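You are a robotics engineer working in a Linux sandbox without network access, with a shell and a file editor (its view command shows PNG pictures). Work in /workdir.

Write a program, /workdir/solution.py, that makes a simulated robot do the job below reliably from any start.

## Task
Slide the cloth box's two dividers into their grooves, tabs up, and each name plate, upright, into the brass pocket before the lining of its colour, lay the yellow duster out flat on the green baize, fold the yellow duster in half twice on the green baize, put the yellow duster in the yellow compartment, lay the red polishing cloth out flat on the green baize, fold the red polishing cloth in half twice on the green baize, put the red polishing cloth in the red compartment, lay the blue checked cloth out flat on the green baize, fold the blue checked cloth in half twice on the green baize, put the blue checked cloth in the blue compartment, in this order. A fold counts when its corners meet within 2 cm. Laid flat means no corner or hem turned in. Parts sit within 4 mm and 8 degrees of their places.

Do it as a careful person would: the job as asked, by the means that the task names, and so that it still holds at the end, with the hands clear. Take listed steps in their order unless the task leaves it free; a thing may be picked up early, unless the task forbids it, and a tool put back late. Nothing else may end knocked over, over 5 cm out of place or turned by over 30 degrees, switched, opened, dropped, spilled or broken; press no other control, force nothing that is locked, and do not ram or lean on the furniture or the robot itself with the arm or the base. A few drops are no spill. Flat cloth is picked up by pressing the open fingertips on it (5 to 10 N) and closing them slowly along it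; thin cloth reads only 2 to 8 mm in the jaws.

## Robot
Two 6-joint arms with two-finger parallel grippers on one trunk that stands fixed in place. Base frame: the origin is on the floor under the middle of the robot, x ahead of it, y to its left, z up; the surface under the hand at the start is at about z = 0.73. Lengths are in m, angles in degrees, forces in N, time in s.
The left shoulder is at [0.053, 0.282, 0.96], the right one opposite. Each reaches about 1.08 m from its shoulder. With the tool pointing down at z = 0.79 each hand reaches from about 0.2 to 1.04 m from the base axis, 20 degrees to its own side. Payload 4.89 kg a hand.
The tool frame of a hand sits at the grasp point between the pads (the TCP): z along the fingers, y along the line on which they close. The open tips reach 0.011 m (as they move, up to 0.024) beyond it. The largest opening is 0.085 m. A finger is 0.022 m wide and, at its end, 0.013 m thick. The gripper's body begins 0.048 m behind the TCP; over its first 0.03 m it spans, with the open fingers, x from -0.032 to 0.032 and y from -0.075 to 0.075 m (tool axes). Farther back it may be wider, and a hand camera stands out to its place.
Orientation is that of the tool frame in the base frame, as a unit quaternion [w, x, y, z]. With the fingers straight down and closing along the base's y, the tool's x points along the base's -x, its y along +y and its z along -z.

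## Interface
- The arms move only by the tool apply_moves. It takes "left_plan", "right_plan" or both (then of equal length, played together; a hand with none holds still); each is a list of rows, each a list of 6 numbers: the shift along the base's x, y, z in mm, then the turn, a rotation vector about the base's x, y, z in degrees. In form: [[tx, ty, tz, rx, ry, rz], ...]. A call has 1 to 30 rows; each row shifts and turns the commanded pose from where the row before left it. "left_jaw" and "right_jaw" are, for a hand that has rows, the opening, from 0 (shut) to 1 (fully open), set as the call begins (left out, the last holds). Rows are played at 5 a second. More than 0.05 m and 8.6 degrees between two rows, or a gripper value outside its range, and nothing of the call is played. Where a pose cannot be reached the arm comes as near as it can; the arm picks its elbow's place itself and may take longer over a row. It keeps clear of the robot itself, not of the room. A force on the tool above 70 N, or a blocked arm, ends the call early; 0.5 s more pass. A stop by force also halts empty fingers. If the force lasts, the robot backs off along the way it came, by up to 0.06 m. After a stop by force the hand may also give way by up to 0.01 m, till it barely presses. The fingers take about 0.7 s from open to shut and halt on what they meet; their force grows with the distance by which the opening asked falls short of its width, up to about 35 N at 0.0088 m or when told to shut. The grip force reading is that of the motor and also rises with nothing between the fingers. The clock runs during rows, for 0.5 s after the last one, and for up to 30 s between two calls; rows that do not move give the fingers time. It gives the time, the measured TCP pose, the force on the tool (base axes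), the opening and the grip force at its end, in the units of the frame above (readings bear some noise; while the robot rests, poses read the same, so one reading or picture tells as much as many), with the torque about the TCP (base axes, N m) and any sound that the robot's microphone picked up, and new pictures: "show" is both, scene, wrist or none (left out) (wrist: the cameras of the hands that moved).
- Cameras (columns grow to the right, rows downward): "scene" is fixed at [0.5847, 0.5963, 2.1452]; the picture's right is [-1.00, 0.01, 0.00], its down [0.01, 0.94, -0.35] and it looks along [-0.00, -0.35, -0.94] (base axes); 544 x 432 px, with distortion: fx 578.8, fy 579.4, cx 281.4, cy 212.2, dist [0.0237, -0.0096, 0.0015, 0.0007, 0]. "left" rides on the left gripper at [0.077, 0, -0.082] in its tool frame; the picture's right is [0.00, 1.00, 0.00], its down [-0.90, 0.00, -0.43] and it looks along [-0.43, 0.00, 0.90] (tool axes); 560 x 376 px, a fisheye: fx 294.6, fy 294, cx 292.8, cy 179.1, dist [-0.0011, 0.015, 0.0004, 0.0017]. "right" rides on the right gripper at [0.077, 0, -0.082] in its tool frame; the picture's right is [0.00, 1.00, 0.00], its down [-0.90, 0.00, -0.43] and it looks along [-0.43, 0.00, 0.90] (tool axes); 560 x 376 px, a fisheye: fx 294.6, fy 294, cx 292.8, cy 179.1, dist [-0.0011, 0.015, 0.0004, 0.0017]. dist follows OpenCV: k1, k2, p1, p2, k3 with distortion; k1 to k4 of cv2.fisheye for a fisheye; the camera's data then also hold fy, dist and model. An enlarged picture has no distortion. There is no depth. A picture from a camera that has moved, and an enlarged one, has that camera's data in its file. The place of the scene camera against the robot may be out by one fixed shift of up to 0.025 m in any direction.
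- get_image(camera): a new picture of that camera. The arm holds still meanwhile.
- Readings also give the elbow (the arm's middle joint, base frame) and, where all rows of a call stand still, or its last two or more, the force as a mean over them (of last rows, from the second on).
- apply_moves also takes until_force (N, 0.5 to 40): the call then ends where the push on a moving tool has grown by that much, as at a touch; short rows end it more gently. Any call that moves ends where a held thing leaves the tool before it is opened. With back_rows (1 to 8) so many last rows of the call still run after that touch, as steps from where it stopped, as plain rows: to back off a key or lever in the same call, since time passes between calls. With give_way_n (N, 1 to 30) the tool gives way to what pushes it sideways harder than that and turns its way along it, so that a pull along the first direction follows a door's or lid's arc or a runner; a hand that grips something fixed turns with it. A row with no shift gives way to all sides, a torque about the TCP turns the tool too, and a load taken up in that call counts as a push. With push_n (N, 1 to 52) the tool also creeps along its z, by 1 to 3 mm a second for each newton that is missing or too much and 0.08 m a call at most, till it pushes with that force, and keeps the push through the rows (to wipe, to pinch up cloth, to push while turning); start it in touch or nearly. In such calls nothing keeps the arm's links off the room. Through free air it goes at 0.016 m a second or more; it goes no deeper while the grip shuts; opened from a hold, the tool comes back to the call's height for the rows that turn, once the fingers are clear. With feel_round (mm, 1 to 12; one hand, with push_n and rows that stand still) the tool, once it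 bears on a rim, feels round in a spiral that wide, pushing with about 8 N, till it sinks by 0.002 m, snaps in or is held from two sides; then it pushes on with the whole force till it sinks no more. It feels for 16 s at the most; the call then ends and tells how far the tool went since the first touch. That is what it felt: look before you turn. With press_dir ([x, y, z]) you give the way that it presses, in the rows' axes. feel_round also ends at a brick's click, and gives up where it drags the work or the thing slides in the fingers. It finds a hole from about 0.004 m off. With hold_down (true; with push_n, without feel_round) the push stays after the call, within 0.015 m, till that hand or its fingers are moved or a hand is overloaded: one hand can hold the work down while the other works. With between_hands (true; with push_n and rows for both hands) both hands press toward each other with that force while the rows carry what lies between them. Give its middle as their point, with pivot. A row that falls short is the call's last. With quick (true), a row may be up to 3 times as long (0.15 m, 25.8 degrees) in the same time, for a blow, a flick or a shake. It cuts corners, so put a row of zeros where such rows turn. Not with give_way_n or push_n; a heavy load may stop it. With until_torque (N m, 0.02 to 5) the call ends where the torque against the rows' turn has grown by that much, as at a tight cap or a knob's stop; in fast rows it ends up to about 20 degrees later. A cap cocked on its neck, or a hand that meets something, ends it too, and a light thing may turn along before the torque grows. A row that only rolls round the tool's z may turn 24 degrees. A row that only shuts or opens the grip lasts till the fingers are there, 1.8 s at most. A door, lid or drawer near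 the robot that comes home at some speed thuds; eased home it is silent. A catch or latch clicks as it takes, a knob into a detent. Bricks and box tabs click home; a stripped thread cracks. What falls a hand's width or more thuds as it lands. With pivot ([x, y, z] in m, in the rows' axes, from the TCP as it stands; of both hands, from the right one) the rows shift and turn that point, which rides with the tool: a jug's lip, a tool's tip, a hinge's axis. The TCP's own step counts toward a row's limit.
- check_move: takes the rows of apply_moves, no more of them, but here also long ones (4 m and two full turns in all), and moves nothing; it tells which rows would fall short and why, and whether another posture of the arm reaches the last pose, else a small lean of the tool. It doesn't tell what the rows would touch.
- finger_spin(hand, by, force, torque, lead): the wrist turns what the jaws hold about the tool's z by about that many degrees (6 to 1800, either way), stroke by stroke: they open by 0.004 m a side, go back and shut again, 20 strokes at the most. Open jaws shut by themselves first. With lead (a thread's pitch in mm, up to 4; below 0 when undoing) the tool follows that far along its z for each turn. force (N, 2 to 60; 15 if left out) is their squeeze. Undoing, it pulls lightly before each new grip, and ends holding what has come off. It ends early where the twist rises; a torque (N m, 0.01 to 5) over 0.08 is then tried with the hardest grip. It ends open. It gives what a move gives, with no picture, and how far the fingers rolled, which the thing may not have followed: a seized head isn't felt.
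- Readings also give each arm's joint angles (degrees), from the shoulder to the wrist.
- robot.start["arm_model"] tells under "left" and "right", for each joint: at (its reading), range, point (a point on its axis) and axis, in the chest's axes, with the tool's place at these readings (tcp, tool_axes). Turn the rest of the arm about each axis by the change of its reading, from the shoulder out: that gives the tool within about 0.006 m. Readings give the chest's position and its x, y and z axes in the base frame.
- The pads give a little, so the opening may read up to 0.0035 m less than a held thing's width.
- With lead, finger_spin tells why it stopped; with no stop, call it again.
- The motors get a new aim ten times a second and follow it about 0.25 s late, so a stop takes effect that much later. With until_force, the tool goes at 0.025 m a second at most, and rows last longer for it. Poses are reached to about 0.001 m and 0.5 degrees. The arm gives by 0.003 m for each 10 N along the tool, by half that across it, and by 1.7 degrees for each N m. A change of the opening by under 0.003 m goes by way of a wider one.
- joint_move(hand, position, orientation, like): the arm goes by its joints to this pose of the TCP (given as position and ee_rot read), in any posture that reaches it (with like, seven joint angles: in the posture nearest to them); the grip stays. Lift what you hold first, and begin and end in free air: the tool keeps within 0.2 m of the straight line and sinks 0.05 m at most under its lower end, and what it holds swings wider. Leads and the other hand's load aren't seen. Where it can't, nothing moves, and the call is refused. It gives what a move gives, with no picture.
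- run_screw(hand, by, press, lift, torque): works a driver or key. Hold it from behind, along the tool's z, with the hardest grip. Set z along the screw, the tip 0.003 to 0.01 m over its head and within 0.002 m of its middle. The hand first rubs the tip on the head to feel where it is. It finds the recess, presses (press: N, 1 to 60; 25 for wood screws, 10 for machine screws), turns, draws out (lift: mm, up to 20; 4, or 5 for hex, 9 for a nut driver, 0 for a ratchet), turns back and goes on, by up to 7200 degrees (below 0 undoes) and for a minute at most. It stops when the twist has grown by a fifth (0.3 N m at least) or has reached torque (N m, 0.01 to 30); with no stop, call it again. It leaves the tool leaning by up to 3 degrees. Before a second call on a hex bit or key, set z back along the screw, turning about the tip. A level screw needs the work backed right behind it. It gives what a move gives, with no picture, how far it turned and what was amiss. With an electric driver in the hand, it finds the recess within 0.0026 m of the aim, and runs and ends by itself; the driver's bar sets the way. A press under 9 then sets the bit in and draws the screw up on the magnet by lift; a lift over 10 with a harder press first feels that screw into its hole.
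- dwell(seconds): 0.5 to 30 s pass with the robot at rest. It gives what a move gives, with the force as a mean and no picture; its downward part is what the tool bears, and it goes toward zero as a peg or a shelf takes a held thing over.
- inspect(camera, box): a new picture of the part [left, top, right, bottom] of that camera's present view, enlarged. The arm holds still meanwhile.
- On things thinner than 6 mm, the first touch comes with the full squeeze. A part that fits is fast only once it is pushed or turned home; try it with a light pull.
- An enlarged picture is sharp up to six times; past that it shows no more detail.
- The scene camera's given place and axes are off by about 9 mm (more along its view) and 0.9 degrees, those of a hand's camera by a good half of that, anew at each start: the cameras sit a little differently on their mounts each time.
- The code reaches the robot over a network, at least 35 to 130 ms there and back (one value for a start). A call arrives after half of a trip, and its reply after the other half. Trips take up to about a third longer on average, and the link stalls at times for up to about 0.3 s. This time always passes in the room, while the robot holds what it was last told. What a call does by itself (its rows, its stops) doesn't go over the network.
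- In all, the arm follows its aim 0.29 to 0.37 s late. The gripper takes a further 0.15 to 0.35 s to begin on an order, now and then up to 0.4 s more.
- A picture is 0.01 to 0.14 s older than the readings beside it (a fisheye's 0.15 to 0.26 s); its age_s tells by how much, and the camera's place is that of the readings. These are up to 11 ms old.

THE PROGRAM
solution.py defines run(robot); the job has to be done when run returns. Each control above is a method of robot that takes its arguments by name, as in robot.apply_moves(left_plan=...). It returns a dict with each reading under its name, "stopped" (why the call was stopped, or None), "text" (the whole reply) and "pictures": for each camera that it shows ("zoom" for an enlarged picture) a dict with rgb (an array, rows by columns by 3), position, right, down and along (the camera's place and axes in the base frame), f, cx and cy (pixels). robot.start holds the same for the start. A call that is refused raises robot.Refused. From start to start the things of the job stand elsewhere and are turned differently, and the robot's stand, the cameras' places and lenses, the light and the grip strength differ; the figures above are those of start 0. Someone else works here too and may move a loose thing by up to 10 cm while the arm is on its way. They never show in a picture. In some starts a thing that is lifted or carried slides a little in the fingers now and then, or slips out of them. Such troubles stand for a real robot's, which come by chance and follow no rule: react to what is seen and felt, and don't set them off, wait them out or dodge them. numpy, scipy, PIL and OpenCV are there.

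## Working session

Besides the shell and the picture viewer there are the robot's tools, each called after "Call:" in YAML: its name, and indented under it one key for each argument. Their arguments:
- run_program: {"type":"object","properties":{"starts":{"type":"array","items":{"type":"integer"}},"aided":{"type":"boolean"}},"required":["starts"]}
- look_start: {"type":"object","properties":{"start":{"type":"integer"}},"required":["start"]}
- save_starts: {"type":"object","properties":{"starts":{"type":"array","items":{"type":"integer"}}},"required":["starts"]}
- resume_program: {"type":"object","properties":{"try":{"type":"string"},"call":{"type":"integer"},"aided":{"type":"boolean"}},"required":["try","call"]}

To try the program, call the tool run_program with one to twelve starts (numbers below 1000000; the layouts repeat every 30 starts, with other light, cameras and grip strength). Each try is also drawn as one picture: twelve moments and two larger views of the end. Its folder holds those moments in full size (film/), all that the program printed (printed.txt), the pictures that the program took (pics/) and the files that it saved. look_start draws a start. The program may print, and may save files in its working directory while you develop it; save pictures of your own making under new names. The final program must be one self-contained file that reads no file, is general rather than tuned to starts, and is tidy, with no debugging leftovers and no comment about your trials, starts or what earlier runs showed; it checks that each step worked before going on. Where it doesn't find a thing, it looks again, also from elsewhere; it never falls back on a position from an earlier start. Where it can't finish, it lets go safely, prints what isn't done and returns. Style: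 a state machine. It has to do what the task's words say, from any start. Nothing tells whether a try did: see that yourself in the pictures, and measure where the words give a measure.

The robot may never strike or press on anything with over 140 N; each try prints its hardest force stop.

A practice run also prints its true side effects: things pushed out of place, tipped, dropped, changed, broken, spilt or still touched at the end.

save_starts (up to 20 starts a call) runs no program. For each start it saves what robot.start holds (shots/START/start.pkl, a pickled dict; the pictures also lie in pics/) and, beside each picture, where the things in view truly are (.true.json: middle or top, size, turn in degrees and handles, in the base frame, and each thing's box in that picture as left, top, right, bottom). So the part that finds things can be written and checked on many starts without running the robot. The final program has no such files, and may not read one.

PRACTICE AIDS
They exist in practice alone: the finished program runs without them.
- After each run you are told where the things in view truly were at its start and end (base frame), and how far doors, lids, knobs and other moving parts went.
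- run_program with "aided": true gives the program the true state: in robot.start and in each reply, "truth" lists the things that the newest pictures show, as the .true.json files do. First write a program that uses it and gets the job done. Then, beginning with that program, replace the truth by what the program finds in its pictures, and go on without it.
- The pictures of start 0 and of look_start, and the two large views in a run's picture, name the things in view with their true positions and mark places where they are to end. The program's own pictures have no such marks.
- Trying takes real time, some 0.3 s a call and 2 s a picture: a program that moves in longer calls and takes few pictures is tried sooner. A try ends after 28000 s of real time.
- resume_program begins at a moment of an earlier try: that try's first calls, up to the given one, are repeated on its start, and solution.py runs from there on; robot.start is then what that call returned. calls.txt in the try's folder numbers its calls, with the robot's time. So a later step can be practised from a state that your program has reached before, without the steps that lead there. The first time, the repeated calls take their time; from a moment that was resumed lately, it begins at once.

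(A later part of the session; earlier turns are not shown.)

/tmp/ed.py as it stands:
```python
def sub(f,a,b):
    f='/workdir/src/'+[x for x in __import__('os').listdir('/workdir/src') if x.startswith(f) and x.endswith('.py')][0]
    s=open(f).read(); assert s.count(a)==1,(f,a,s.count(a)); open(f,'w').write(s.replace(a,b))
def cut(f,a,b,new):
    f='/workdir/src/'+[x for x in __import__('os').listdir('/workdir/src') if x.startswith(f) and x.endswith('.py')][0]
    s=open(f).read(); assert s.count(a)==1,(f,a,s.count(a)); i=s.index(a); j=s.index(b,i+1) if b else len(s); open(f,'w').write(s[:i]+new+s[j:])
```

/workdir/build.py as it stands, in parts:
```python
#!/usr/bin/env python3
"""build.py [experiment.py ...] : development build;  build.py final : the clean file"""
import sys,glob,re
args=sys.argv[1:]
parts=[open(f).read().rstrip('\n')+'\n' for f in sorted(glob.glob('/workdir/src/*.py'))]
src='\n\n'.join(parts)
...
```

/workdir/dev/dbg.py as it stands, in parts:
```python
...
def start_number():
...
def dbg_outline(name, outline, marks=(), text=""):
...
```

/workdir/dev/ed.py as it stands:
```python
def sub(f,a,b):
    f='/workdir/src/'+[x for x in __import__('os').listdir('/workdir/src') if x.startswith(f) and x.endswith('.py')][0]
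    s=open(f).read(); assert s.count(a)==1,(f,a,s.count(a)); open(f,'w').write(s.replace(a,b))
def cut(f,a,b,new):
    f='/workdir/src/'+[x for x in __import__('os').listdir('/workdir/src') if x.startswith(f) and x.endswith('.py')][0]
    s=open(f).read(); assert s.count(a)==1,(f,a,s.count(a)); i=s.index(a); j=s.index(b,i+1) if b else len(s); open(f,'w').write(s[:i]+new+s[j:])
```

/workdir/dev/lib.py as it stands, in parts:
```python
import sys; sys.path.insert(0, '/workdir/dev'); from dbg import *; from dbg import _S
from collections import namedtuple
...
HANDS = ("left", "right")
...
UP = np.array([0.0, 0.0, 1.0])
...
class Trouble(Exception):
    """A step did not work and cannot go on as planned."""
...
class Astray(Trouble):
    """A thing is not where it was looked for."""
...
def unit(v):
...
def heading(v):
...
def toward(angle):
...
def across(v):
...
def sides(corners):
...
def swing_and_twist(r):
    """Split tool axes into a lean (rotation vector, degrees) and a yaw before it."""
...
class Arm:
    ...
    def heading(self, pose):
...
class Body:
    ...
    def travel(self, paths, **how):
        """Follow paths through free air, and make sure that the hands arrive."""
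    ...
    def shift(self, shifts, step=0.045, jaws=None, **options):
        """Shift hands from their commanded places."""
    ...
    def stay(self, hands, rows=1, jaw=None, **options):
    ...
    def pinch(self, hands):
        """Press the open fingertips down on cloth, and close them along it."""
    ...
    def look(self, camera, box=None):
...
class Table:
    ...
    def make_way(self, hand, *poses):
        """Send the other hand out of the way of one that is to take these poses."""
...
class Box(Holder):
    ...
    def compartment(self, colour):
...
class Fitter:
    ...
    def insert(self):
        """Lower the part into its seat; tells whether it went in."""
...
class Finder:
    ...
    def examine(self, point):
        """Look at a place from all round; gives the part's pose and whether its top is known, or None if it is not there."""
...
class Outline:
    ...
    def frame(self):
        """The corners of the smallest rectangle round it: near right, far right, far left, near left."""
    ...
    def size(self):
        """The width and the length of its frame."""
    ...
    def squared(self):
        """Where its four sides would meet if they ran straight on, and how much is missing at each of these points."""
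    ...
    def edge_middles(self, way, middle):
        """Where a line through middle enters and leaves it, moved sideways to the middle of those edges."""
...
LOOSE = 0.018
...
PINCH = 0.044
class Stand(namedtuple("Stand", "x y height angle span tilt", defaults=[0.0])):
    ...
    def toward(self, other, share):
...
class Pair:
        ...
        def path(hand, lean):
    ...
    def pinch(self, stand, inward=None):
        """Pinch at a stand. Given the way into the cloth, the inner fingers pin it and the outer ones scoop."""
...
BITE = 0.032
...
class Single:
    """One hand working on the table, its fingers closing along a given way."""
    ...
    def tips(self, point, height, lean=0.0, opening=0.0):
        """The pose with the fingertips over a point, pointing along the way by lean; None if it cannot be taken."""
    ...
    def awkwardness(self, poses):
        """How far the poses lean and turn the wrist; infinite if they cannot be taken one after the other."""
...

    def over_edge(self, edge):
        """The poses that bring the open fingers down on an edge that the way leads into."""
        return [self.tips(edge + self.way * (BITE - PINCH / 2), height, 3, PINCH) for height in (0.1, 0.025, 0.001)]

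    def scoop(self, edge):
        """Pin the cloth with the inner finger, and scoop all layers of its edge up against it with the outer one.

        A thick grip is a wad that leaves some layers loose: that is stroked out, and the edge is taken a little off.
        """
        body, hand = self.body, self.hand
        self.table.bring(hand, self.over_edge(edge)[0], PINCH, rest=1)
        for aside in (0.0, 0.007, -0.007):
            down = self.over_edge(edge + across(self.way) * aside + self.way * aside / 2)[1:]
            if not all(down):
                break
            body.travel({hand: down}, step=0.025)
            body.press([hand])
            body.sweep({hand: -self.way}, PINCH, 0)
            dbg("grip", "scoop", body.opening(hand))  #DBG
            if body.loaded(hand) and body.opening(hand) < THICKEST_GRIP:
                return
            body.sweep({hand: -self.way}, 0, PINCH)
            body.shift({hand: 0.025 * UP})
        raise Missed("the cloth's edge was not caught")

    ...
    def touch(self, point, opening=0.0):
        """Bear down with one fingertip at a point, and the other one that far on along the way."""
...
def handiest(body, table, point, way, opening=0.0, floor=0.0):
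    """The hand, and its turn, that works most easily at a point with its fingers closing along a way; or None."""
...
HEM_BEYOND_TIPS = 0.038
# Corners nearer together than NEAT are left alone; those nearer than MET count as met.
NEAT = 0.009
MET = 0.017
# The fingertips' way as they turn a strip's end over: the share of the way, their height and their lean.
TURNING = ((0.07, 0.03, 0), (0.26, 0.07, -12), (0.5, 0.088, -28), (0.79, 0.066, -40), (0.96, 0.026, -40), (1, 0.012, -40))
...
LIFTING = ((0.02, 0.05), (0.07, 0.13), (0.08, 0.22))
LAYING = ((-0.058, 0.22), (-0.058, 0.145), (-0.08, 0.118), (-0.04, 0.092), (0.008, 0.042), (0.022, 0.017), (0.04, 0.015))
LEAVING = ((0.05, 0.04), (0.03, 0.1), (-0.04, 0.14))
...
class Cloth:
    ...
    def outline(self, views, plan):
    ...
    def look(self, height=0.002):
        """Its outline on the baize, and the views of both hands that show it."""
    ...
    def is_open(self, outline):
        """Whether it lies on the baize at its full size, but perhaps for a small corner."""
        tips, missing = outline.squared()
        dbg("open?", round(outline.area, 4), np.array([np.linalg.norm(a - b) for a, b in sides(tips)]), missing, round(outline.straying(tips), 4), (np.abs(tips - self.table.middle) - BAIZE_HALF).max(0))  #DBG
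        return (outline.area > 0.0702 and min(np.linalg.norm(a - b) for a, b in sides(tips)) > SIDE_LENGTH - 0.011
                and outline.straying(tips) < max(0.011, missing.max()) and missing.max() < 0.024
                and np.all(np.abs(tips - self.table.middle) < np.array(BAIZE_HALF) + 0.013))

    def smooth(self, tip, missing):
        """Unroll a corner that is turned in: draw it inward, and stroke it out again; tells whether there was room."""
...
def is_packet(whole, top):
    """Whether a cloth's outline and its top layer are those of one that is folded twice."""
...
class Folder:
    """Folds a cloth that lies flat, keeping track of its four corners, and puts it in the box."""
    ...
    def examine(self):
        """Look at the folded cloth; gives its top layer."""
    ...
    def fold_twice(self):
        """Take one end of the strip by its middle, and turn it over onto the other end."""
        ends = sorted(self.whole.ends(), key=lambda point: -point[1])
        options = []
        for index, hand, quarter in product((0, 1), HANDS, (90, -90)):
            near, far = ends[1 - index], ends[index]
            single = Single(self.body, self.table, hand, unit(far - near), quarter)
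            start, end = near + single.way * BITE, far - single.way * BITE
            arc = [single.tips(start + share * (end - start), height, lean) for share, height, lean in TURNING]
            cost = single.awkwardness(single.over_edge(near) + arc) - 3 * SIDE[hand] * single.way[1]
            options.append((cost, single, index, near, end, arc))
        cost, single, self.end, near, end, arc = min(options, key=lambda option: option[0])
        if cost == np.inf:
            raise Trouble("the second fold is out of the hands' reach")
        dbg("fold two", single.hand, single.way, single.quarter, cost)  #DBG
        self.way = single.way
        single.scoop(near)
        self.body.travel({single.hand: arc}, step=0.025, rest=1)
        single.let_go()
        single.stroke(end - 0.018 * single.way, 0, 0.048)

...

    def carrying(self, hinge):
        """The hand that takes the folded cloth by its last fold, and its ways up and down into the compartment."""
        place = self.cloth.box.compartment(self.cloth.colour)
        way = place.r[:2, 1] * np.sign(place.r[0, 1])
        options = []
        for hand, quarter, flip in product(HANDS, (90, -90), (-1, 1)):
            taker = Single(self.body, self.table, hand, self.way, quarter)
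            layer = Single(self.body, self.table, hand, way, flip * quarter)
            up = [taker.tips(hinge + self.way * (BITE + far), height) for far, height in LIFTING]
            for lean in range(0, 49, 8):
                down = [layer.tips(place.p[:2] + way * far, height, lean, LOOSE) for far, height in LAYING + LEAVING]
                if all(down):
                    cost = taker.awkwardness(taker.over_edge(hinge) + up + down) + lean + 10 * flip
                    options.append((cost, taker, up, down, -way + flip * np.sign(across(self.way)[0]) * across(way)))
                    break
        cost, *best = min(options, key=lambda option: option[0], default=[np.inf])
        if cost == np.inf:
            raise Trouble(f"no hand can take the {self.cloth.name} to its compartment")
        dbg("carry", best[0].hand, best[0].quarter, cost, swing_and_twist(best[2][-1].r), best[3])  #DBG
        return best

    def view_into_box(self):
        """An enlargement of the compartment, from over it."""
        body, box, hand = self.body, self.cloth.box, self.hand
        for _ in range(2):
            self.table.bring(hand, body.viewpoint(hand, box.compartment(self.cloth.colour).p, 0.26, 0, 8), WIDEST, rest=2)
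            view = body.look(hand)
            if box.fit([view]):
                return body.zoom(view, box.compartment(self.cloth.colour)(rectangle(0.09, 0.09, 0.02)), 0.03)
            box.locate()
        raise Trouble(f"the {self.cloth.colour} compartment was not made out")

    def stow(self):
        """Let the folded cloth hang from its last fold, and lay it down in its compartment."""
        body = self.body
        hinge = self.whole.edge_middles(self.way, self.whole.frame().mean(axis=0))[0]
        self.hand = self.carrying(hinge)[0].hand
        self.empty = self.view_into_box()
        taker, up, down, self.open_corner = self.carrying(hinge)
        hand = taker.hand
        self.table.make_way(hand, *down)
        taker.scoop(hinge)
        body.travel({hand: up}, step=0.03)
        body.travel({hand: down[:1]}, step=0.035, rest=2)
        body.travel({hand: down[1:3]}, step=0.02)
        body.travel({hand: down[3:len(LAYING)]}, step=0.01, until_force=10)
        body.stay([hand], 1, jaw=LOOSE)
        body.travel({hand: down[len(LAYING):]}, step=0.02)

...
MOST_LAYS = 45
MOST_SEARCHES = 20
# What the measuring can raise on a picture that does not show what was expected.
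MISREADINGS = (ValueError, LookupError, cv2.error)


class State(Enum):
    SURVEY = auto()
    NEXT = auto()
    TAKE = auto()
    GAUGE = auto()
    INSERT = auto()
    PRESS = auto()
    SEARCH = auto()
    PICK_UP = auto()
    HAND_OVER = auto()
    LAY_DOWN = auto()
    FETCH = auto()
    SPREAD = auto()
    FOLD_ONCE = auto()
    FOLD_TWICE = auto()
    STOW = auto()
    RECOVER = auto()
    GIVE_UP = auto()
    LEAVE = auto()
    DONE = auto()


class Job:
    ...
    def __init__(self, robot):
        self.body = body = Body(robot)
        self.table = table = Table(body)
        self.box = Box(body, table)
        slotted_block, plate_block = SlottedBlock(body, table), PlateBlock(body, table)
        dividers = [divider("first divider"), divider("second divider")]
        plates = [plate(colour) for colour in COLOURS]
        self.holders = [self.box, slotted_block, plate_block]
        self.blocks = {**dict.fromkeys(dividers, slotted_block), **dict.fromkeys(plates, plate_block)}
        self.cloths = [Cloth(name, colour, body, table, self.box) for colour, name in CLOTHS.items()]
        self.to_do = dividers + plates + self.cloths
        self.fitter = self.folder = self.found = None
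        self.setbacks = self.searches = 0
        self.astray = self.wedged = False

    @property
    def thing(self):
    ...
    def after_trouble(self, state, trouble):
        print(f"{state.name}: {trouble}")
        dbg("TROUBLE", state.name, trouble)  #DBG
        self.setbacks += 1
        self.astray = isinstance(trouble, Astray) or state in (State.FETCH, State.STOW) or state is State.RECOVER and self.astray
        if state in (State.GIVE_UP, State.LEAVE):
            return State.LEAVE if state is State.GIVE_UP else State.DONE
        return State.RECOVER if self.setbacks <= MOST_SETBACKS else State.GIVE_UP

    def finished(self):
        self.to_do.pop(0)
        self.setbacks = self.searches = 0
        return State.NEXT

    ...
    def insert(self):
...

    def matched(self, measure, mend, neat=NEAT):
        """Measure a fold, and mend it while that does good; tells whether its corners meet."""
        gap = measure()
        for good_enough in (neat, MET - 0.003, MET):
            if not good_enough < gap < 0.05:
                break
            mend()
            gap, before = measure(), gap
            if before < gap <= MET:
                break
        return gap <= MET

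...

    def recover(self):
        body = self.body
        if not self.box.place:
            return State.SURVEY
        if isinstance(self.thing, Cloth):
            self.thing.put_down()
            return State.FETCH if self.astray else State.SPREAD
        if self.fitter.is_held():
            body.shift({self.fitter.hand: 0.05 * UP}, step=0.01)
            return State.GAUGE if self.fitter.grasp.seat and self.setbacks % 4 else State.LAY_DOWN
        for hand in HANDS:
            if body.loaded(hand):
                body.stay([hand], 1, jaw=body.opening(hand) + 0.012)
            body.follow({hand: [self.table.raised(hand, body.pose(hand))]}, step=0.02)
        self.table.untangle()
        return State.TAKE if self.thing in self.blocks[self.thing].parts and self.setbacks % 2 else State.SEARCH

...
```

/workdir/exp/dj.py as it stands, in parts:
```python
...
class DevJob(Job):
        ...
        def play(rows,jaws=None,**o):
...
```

View /workdir/v/a.png

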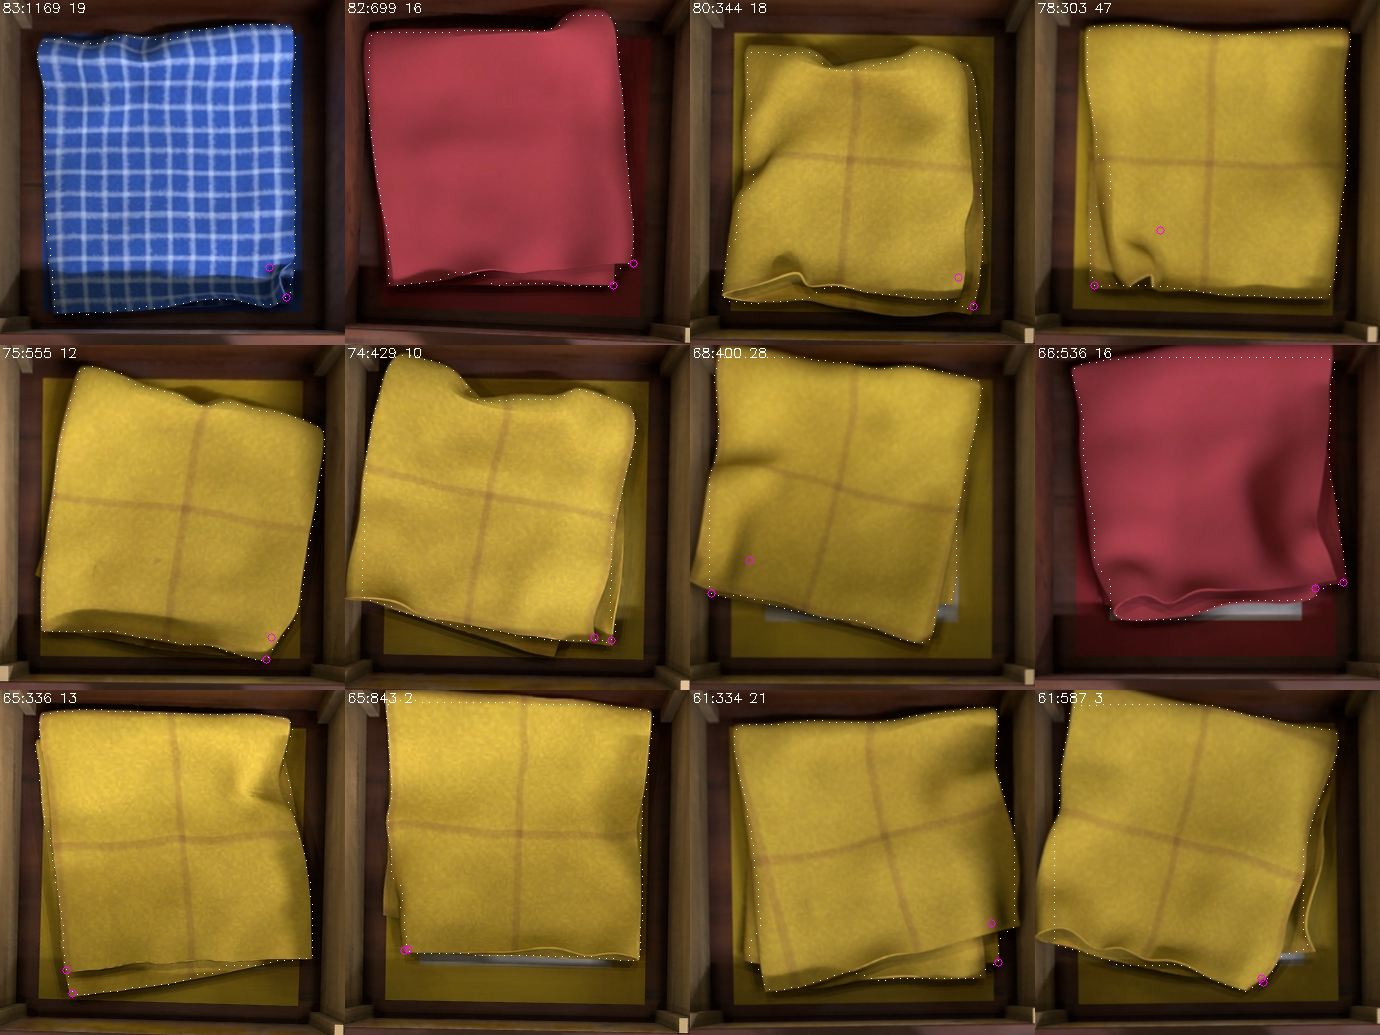

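```bash
cd /workdir && for s in 70 78; do grep -B8 "grip scoop" runs/030_start$s/log.txt | grep -v "check\|look" | sed 's/ err[lr]\[[^]]*\]//g; s/{.*}//' | cut -c1-130 | head -19; done; grep -h "fold two" runs/030_start*/log.txt | awk '{print $6,($8>0||$9>0?"+":"-"),$(NF-1),int($NF)}' | sort | uniq -c | sort -rn | head -12
```

```text
[c318 t492 r849]   mv  R8 [ 0.4531 -0.5026  0.9824] F[0.3, -0.1, -0.1] T[0.04, -0.01, 0.02] w85.0 L8 [ 0.5929 -0.0337  0.8541] F[0
[c319 t494 r851]   mv  L5 [ 0.5918 -0.035   0.7543] F[0.8, 0.6, -0.4] T[-0.03, -0.01, 0.03] w44.1  
[c320 t495 r853]   mv  L2 [ 0.5918 -0.0355  0.7534] F[-1.54, 0.59, 4.85] T[-0.21, 0.04, 0.01] w44.4  
[c321 t496 r857]   mv  L2 [ 0.5924 -0.032   0.7546] F[0.8, -4.1, 7.3] T[-0.18, -0.03, 0.0] w33.7  
[c322 t498 r865]   mv  L2 [ 0.5926 -0.0242  0.7553] F[2.1, 2.0, 7.6] T[-0.05, -0.09, 0.02] w22.3  
[c323 t499 r869]   mv  L2 [ 0.5925 -0.0206  0.7559] F[1.4, -3.0, 7.6] T[0.0, -0.01, 0.0] w10.8  
[c324 t500 r877]   mv  L2 [ 0.5923 -0.0151  0.756 ] F[-0.6, -3.5, 7.4] T[-0.04, -0.03, -0.01] w7.0  
[c324 t500 r877] grip scoop 0.007
--
[c328 t506 r898]   mv  L2 [ 0.5919 -0.0341  0.753 ] F[0.7, 2.3, 3.8] T[0.04, -0.03, 0.02] w43.9  
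[c329 t507 r900]   mv  L1 [ 0.5913 -0.035   0.7757] F[0.8, -1.6, -0.2] T[0.03, 0.0, -0.02] w43.6  
[c330 t508 r902]   mv  L2 [ 0.5851 -0.032   0.7555] F[0.0, -1.0, -0.3] T[0.0, -0.03, 0.04] w43.6  
[c331 t509 r904]   mv  L2 [ 0.5854 -0.0322  0.7533] F[-1.1, 0.49, 4.82] T[-0.22, 0.01, 0.03] w44.0  
[c332 t510 r907]   mv  L2 [ 0.5859 -0.0282  0.7546] F[-0.2, -2.8, 7.4] T[-0.15, -0.01, 0.01] w33.4  
[c333 t512 r911]   mv  L2 [ 0.5858 -0.021   0.7552] F[-1.8, 0.3, 8.9] T[0.02, -0.01, 0.0] w21.7  
[c334 t513 r914]   mv  L2 [ 0.5858 -0.0154  0.7558] F[0.3, 1.7, 7.9] T[0.1, -0.01, -0.01] w10.0  
[c335 t515 r919]   mv  L2 [ 0.5862 -0.0109  0.7558] F[-0.2, -2.6, 6.1] T[-0.05, 0.02, 0.02] w3.8  
[c335 t515 r919] grip scoop 0.0038
--
[c253 t388 r587]   mv  R7 [ 0.5366 -0.5013  0.9831] F[-0.1, -0.1, 0.1] T[-0.01, 0.01, -0.02] w85.3 L7 [ 0.685  -0.1369  0.8521] F[
[c254 t389 r589]   mv  L4 [ 0.6868 -0.1366  0.7556] F[0.3, 0.6, -0.1] T[0.02, 0.0, -0.02] w44.3  
[c255 t390 r591]   mv  L2 [ 0.6871 -0.137   0.7533] F[-1.34, 0.51, 4.32] T[-0.21, 0.05, -0.02] w44.6  
[c256 t392 r596]   mv  L2 [ 0.6877 -0.1329  0.7547] F[-1.0, -5.4, 7.1] T[-0.16, 0.02, 0.05] w33.5  
[c257 t393 r600]   mv  L2 [ 0.6876 -0.1265  0.7551] F[-1.6, -2.1, 9.8] T[0.04, 0.05, 0.02] w21.3  
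[c258 t394 r604]   mv  L2 [ 0.6882 -0.1203  0.7558] F[-0.9, -1.9, 6.9] T[0.03, -0.01, 0.01] w11.2  
[c259 t396 r610]   mv  L2 [ 0.6883 -0.1156  0.756 ] F[-0.5, -2.2, 5.8] T[-0.03, 0.0, 0.0] w3.6  
[c259 t396 r610] grip scoop 0.0036
--
[c287 t432 r696] carry right -90 13.537385967177375 (array([ -0.4032, -15.9949,   0.    ]), 88.5560420901684) [-0.9745  1.0249]
[c288 t435 r697]   mv  R5 [0.693  0.0153 0.8531] F[-0.6, 0.6, 0.9] T[0.01, 0.02, -0.04] w44.0  
[c289 t437 r698]   mv  R4 [0.6938 0.0144 0.755 ] F[1.0, 0.7, -0.7] T[-0.01, 0.01, 0.02] w44.0  
[c290 t438 r702]   mv  R2 [0.694  0.0146 0.7538] F[-1.17, -1.67, 4.99] T[-0.02, 0.02, 0.0] w44.8  
[c291 t440 r708]   mv  R2 [0.6943 0.0212 0.7551] F[-1.0, -1.0, 8.4] T[0.17, 0.04, 0.01] w33.0  
[c292 t441 r712]   mv  R2 [0.6945 0.0256 0.7563] F[0.1, -1.7, 9.7] T[0.11, 0.0, -0.01] w22.0  
[c293 t442 r718]   mv  R2 [0.6948 0.031  0.7573] F[0.1, -1.1, 6.6] T[0.01, -0.01, 0.02] w11.7  
[c294 t444 r726]   mv  R2 [0.6947 0.0359 0.7572] F[-0.7, -3.0, 6.0] T[-0.06, -0.02, -0.01] w4.1  
[c294 t444 r726] grip scoop 0.0041
--
     30 right + 90 0
     17 left + -90 0
```

```bash
cd /workdir && cat > /tmp/p.py <<'E'
import sys; sys.path.insert(0,'/workdir/dev')
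from ed import *
sub('z_','''    FOLD_ONCE = auto()
    FOLD_TWICE = auto()
    STOW = auto()
''','''    FOLD_ONCE = auto()
    CHECK_STRIP = auto()
    FOLD_TWICE = auto()
    CHECK_PACKET = auto()
    STOW = auto()
    CHECK_STOWED = auto()
''')
sub('z_','''        self.astray = self.wedged = False
''','''        self.fallback, self.wedged = State.FETCH, False
''')
sub('z_','''        self.astray = isinstance(trouble, Astray) or state in (State.FETCH, State.STOW) or state is State.RECOVER and self.astray
''','''        if state is not State.RECOVER:
            self.fallback = self.fallback_from(state, trouble)
''')
sub('z_','''    def finished(self):''','''    def fallback_from(self, state, trouble):
        """Where the work on a cloth goes on after a trouble."""
        if isinstance(trouble, Astray):
            return State.FETCH
        if isinstance(trouble, Missed) and self.setbacks % 4:
            return State.CHECK_STRIP if state is State.FOLD_TWICE else State.CHECK_PACKET
        if state in (State.CHECK_STRIP, State.CHECK_PACKET, State.CHECK_STOWED) and self.setbacks % 4:
            return state
        return State.FETCH if state in (State.FETCH, State.STOW, State.CHECK_STOWED) else State.SPREAD

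    def finished(self):''')
cut('z_','    def matched(self','    def recover(self)','''    def matched(self, measure, mend, limits):
        """Measure a fold, and mend it while its gap is over each limit in turn; tells whether the last one is kept."""
        gap = measure()
        for limit in limits:
            if not limit < gap < 0.05:
                break
            mend()
            gap, before = measure(), gap
            if before < gap <= limits[-1]:
                break
        return gap <= limits[-1]

    def fold_once(self):
        self.folder.fold_once()
        return State.CHECK_STRIP

    def check_strip(self):
        return State.FOLD_TWICE if self.matched(self.folder.first_gap, self.folder.match_first, ON_BAIZE) else State.SPREAD

    def fold_twice(self):
        self.folder.fold_twice()
        return State.CHECK_PACKET

    def check_packet(self):
        return State.STOW if self.matched(self.folder.second_gap, self.folder.match_second, ON_BAIZE) else State.SPREAD

    def stow(self):
        self.folder.stow()
        return State.CHECK_STOWED

    def check_stowed(self):
        if not self.matched(self.folder.stowed_gap, self.folder.match_second, IN_BOX):
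            if _S.get("lenient"): dbg("BADSTOW"); return self.finished()  #DBG
            raise Astray(f"the {self.thing.name} does not lie well in its compartment")
        return self.finished()

''')
sub('z_','return State.FETCH if self.astray else State.SPREAD','return self.fallback')
sub('z_','''MOST_SEARCHES = 20
''','''MOST_SEARCHES = 20
# The gaps between a fold's corners above which it is mended a first, a second and a last time.
ON_BAIZE = (0.009, 0.014, 0.017)
IN_BOX = (0.016, 0.018, 0.018)
''')
sub('g_','''# Corners nearer together than NEAT are left alone; those nearer than MET count as met.
NEAT = 0.009
MET = 0.017
''','')
# scoop with a lean that suits the layers
sub('f_','''    def over_edge(self, edge):
        """The poses that bring the open fingers down on an edge that the way leads into."""
        return [self.tips(edge + self.way * (BITE - PINCH / 2), height, 3, PINCH) for height in (0.1, 0.025, 0.001)]

    def scoop(self, edge):''','''    def over_edge(self, edge, layers):
        """The poses that bring the open fingers down on an edge that the way leads into, the outer one on the table."""
        return [self.tips(edge + self.way * (BITE - PINCH / 2), height, 1.5 + 0.75 * layers, PINCH)
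                for height in (0.1, 0.025, 0.001)]

    def scoop(self, edge, layers):''')
sub('f_','self.over_edge(edge)[0]','self.over_edge(edge, layers)[0]')
sub('f_','self.way * aside / 2)[1:]','self.way * aside / 2, layers)[1:]')
sub('h_','single.over_edge(near) + arc','single.over_edge(near, 2) + arc')
sub('h_','single.scoop(near)','single.scoop(near, 2)')
cut('h_','    def carrying(self','    def view_into_box','''    def carrying(self, edge):
        """The hand that takes the folded cloth by its open edge, and its ways up and down into the compartment."""
        place = self.cloth.box.compartment(self.cloth.colour)
        way = place.r[:2, 1] * np.sign(place.r[0, 1])
        options = []
        for hand, quarter in product(HANDS, (90, -90)):
            taker = Single(self.body, self.table, hand, -self.way, quarter)
            layer = Single(self.body, self.table, hand, way, -quarter)
            up = [taker.tips(edge + taker.way * (BITE + far), height) for far, height in LIFTING]
            for lean in range(0, 49, 8):
                down = [layer.tips(place.p[:2] + way * far, height, lean, LOOSE) for far, height in LAYING + LEAVING]
                if all(down):
                    options.append((taker.awkwardness(taker.over_edge(edge, 4) + up + down) + lean, taker, up, down))
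                    break
        cost, *best = min(options, key=lambda option: option[0], default=[np.inf])
        if cost == np.inf:
            raise Trouble(f"no hand can take the {self.cloth.name} to its compartment")
        self.open_corner = way + np.sign(across(self.way)[0]) * across(way)
        dbg("carry", best[0].hand, best[0].quarter, cost, swing_and_twist(best[2][-1].r), self.open_corner)  #DBG
        return best

''')
cut('h_','    def stow(self)','        hand = taker.hand','''    def stow(self):
        """Let the folded cloth hang from its open edge, so that no layer can slip, and lay it down in its compartment."""
        body = self.body
        edge = self.whole.edge_middles(self.way, self.whole.frame().mean(axis=0))[1]
        self.hand = self.carrying(edge)[0].hand
        self.empty = self.view_into_box()
        taker, up, down = self.carrying(edge)
''')
sub('h_','taker.scoop(hinge)','taker.scoop(edge, 4)')
E
python3 /tmp/p.py && cat dev/t_cloth.py
```

```text
from fake import *
import time,dbg as D
from multiprocessing import Pool
def one(n):
    job,T=make2(n); R=job.body.robot; m=job.table.middle; out=[]; box=job.box
    box.parts=dict(zip(job.to_do[:5],box.grooves+[box.pockets[c] for c in COLOURS])); box.put(box.place)
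    L.dbg=lambda *a: out.append(a[1][0]+str(round(a[3]))+'/'+str(round(float(np.linalg.norm(a[4][0]))))) if a[0]=='carry' else None
    L.dbg_outline=lambda *a:None
    sq=lambda x0,x1,y0,y1:np.array([(x0,y0),(x1,y0),(x1,y1),(x0,y1)])+m+[-0.012*(n%30 in(7,16,28)),0]
    for c in job.cloths:
        def world(*a): R.polys=[(c.colour,sq(*a))]
        try:
            world(-0.136,0.136,-0.136,0.136); o,_=c.look(); assert c.is_open(o) or n in(7,16,28); tips,_=o.squared()
            if c.colour=='red':
                for k in range(4):
                    try: c.smooth(tips[k],0.01)
                    except Trouble as e: out.append(f'!ear{k}')
            f=Folder(c,o)
            if c.colour=='red': f.fold_once()
            world(0,0.136,-0.136,0.136); g=f.first_gap()
            if c.colour=='red':
                try: f.match_first()
                except Trouble as e: out.append('!drag')
            f.fold_twice(); world(0,0.136,*((0,0.136) if f.end==0 else (-0.136,0))); g2=f.second_gap(); f.match_second(); R.polys=[]; f.stow(); pc=box.compartment(c.colour).p; R.polys=[(c.colour,rectangle(0.068,0.068,0,pc)[:,:2])]; g3=f.stowed_gap(); f.match_second(); out.append('g3=%.0f'%(g3*1000))
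            assert max(g,g2)<0.01,(g,g2)
        except (Trouble,AssertionError) as e: out.append(f'!!{c.colour} {e}')
    return f'{n} {np.round(m,2)} t{R.t:.0f} '+' | '.join(out)
with Pool(2) as p:
    for l in p.map(one,[int(a) for a in sys.argv[1:]] or range(30)): print(l)
```

```bash
cd /workdir && cat > /tmp/p.py <<'E'
import sys; sys.path.insert(0,'/workdir/dev')
from ed import *
sub('g_','outline.area > 0.0702 and','outline.area > 0.0704 - 1.5 * missing.max() ** 2 and')
sub('g_','missing.max() < 0.024','missing.max() < 0.032')
E
python3 /tmp/p.py; cat > exp/e24.py <<'E'
SEED=100
class EarJob(DevJob):
    def fold_once(self):
        c=self.thing; body=self.body; rng=self.rng; c.tried=[]
        tips=np.vstack([self.folder.upper,self.folder.lower]); tip=tips[rng.integers(4)]; way=unit(np.sign(tip-c.middle)); mode=rng.choice(['twist','twist','under'])
        dbg('CRUMPLE',mode)
        for k in range(2 if mode=='twist' else 1):
            w=toward(heading(way)+rng.uniform(-45,45)*(mode=='twist')); p=tip-way*((0.016+0.006*k) if mode=='twist' else 0.036)
            s=handiest(body,self.table,p-w*0.018,w,0.036)
            if not s: return State.SPREAD
            s.touch(p-w*0.018,0.036); body.pinch([s.hand]); h=s.hand
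            if mode=='twist':
                a=rng.choice([-1,1])*8; body.play({h:[np.r_[0,0,8,0,0,0]]+[np.r_[-way*1.5,0,0,0,a]]*5+[np.r_[0,0,-6,0,0,0]]})
            else:
                body.play({h:[np.r_[-way*8,14,0,0,0]]*2+[np.r_[way*2,-6,0,0,0]]+[np.r_[way*8,-6,0,0,0]]*3})
            body.stay([h],1,jaw=0.018); body.shift({h:0.04*UP})
        return State.SPREAD
    def spread(self):
        cloth=self.thing; outline,_=cloth.look()
        tips,missing=outline.squared()
        if cloth.is_open(outline):
            if missing.max()<0.005:
                dbg('FLAT',cloth.tried); self.folder=Folder(cloth,outline); return State.FOLD_ONCE
            k=np.argmax(missing)
            if cloth.tried[-5:]!=['corner']*5:
                kind=self.rng.choice(['R0','R1','R2','R3']); dbg('ear',missing,kind)
                if self.remedy(kind,tips[k],missing[k]): cloth.tried+=['corner']*(kind in('R1','R2')); return State.SPREAD
        cloth.spread(outline); return State.SPREAD
    def remedy(self,kind,tip,m):
        c=self.thing; way=unit(np.sign(tip-c.middle)); pin=tip-way*0.19
        def drag(p,s):
            P,S=np.array([pin,p]),np.array([0*s,s])
            if way[1]>0: P,S=P[::-1],S[::-1]
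            return c.pair.drag(P,S)
        if kind in('R1','R3'):
            p=tip-way*(m+0.008); s=handiest(self.body,self.table,p,way)
            if s: s.touch(p); self.body.drag({s.hand:-way*min(m+0.01,0.03)})
        if kind in('R0','R3'): return c.smooth(tip,m+(0.005 if kind=='R3' else 0))
        far=2*m+(0.045 if kind=='R1' else 0.02)
        for beyond in (0.008,0.0,-0.008):
            if drag(tip-way*far,way*(far+beyond)): return True
        dbg('NOROOM'); return c.smooth(tip,m)
class CarryJob(DevJob):
    def stow(self):
        f,body,table=self.folder,self.body,self.table; way=toward(0); into=-f.way
        for n in range(4):
            edge=f.whole.edge_middles(into,f.whole.frame().mean(axis=0))[0]; opts=[]
            for hand,q in product(HANDS,(90,-90)):
                t=Single(body,table,hand,into,q); l=Single(body,table,hand,way,-q,-0.006)
                up=[t.tips(edge+into*(BITE+far),h) for far,h in LIFTING]; down=[l.tips(table.middle+way*(far-0.01),h,16,LOOSE) for far,h in LAYING+LEAVING]
                opts.append((t.awkwardness(t.over_edge(edge,4)+up+down),t,up,down))
            cost,t,up,down=min(opts,key=lambda o:o[0]); hand=t.hand
            if cost==np.inf: dbg('NOWAY'); break
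            try:
                table.make_way(hand,*down); t.scoop(edge,4)
                body.travel({hand:up},step=0.03); body.travel({hand:down[:1]},step=0.035,rest=2); body.travel({hand:down[1:3]},step=0.02)
                body.travel({hand:down[3:len(LAYING)]},step=0.01,until_force=10); body.stay([hand],1,jaw=LOOSE); body.travel({hand:down[len(LAYING):]},step=0.02)
                into=-way
            except Missed: dbg('MISSED')
            top=f.examine(); dbg_outline('carried',top); dbg('CARRIED',np.array(f.whole.size()),top.area)
            if not is_packet(f.whole,top): return State.SPREAD
        fr=f.whole.frame(); f.way=max((unit(b-a) for a,b in sides(fr)),key=lambda w:-w@into)
        return DevJob.stow(self)
def run(robot):
    S=start_number(); _S['lenient']=True
    j=(EarJob if S in (0,4,12,21,61,74) else CarryJob)(robot); j.rng=np.random.default_rng(S); j.rigid=False; j.cap=620
    j.run()
E
python3 build.py exp/dj.py exp/e24.py && cd dev && time python3 t_cloth.py 2>&1 | cut -c1-150
```

```text
0 [0.62 0.04] t318 r27/16 | r27/16 | g3=2 | l32/24 | l32/24 | g3=2 | r26/16 | r26/16 | g3=3
1 [ 0.62 -0.11] t319 r24/16 | r24/16 | g3=2 | r23/16 | r23/16 | g3=2 | r34/24 | r34/24 | g3=3
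2 [ 0.57 -0.06] t319 r24/16 | r24/16 | g3=2 | r23/16 | r23/16 | g3=3 | r28/16 | r28/16 | g3=3
3 [0.47 0.34] t328 l33/24 | l33/24 | g3=2 | l35/24 | l35/24 | g3=2 | l31/24 | l31/24 | g3=3
4 [0.52 0.09] t321 l31/24 | l31/24 | g3=2 | l32/24 | l32/24 | g3=2 | l22/16 | l22/16 | g3=2
5 [0.52 0.09] t320 l23/16 | l23/16 | g3=3 | l32/24 | l32/24 | g3=2 | r26/16 | r26/16 | g3=2
6 [ 0.52 -0.06] t317 r24/16 | r24/16 | g3=2 | r23/16 | r23/16 | g3=2 | r26/16 | r26/16 | g3=3
7 [0.67 0.04] t291 r25/8 | r25/8 | g3=2 | r9/0 | r9/0 | g3=2 | l17/0 | l17/0 | g3=2
8 [0.52 0.09] t319 l23/16 | l23/16 | g3=2 | l24/16 | l24/16 | g3=2 | r26/16 | r26/16 | g3=2
9 [0.57 0.04] t301 l31/24 | l31/24 | g3=2 | l32/24 | l32/24 | g3=2 | r34/24 | r34/24 | g3=2
10 [0.52 0.09] t321 l31/24 | l31/24 | g3=2 | l24/16 | l24/16 | g3=2 | l30/24 | l30/24 | g3=2
11 [ 0.47 -0.06] t321 r24/16 | r24/16 | g3=2 | r23/16 | r23/16 | g3=2 | r26/16 | r26/16 | g3=3
12 [ 0.52 -0.06] t318 r24/16 | r24/16 | g3=2 | r22/16 | r22/16 | g3=2 | r20/8 | r20/8 | g3=3
13 [ 0.62 -0.01] t317 r24/16 | r24/16 | g3=2 | l27/16 | l27/16 | g3=2 | r25/16 | r25/16 | g3=3
14 [ 0.57 -0.16] t322 r25/16 | r25/16 | g3=2 | r23/16 | r23/16 | g3=2 | r26/16 | r26/16 | g3=3
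15 [ 0.52 -0.01] t318 r24/16 | r24/16 | g3=2 | r22/16 | r22/16 | g3=2 | r25/16 | r25/16 | g3=3
16 [ 0.62 -0.01] t290 r10/0 | r10/0 | g3=2 | r9/0 | r9/0 | g3=2 | l10/0 | l10/0 | g3=3
17 [ 0.62 -0.11] t314 r32/24 | r32/24 | g3=2 | r31/24 | r31/24 | g3=2 | r34/24 | r34/24 | g3=2
18 [ 0.62 -0.01] t316 r24/16 | r24/16 | g3=2 | l35/24 | l35/24 | g3=2 | r25/16 | r25/16 | g3=3
19 [ 0.67 -0.06] t308 r24/16 | r24/16 | g3=2 | l42/16 | l42/16 | g3=2 | r25/16 | r25/16 | g3=3
20 [ 0.62 -0.01] t316 r24/16 | r24/16 | g3=2 | l34/24 | l34/24 | g3=2 | r25/16 | r25/16 | g3=3
21 [0.62 0.04] t318 r27/16 | r27/16 | g3=2 | l29/16 | l29/16 | g3=2 | r26/16 | r26/16 | g3=2
22 [ 0.52 -0.06] t318 r24/16 | r24/16 | g3=2 | r27/16 | r27/16 | g3=2 | r25/16 | r25/16 | g3=3
23 [ 0.52 -0.06] t318 r23/8 | r23/8 | g3=2 | r22/16 | r22/16 | g3=2 | r17/8 | r17/8 | g3=3
24 [ 0.57 -0.01] t318 r24/16 | r24/16 | g3=2 | r23/16 | r23/16 | g3=2 | r25/16 | r25/16 | g3=3
25 [0.52 0.04] t318 l18/8 | l18/8 | g3=2 | l27/16 | l27/16 | g3=2 | r10/0 | r10/0 | g3=2
26 [ 0.57 -0.26] t317 r25/16 | r25/16 | g3=2 | r28/16 | r28/16 | g3=2 | r19/8 | r19/8 | g3=3
27 [ 0.62 -0.01] t316 r24/16 | r24/16 | g3=2 | l27/16 | l27/16 | g3=2 | r33/24 | r33/24 | g3=3
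28 [ 0.52 -0.01] t305 r12/0 | r12/0 | g3=2 | r7/0 | r7/0 | g3=2 | r25/16 | r25/16 | g3=3
29 [ 0.52 -0.01] t318 r31/24 | r31/24 | g3=2 | r30/24 | r30/24 | g3=2 | r33/24 | r33/24 | g3=3
real	5m39.023s
user	8m47.758s
sys	0m29.324s
```

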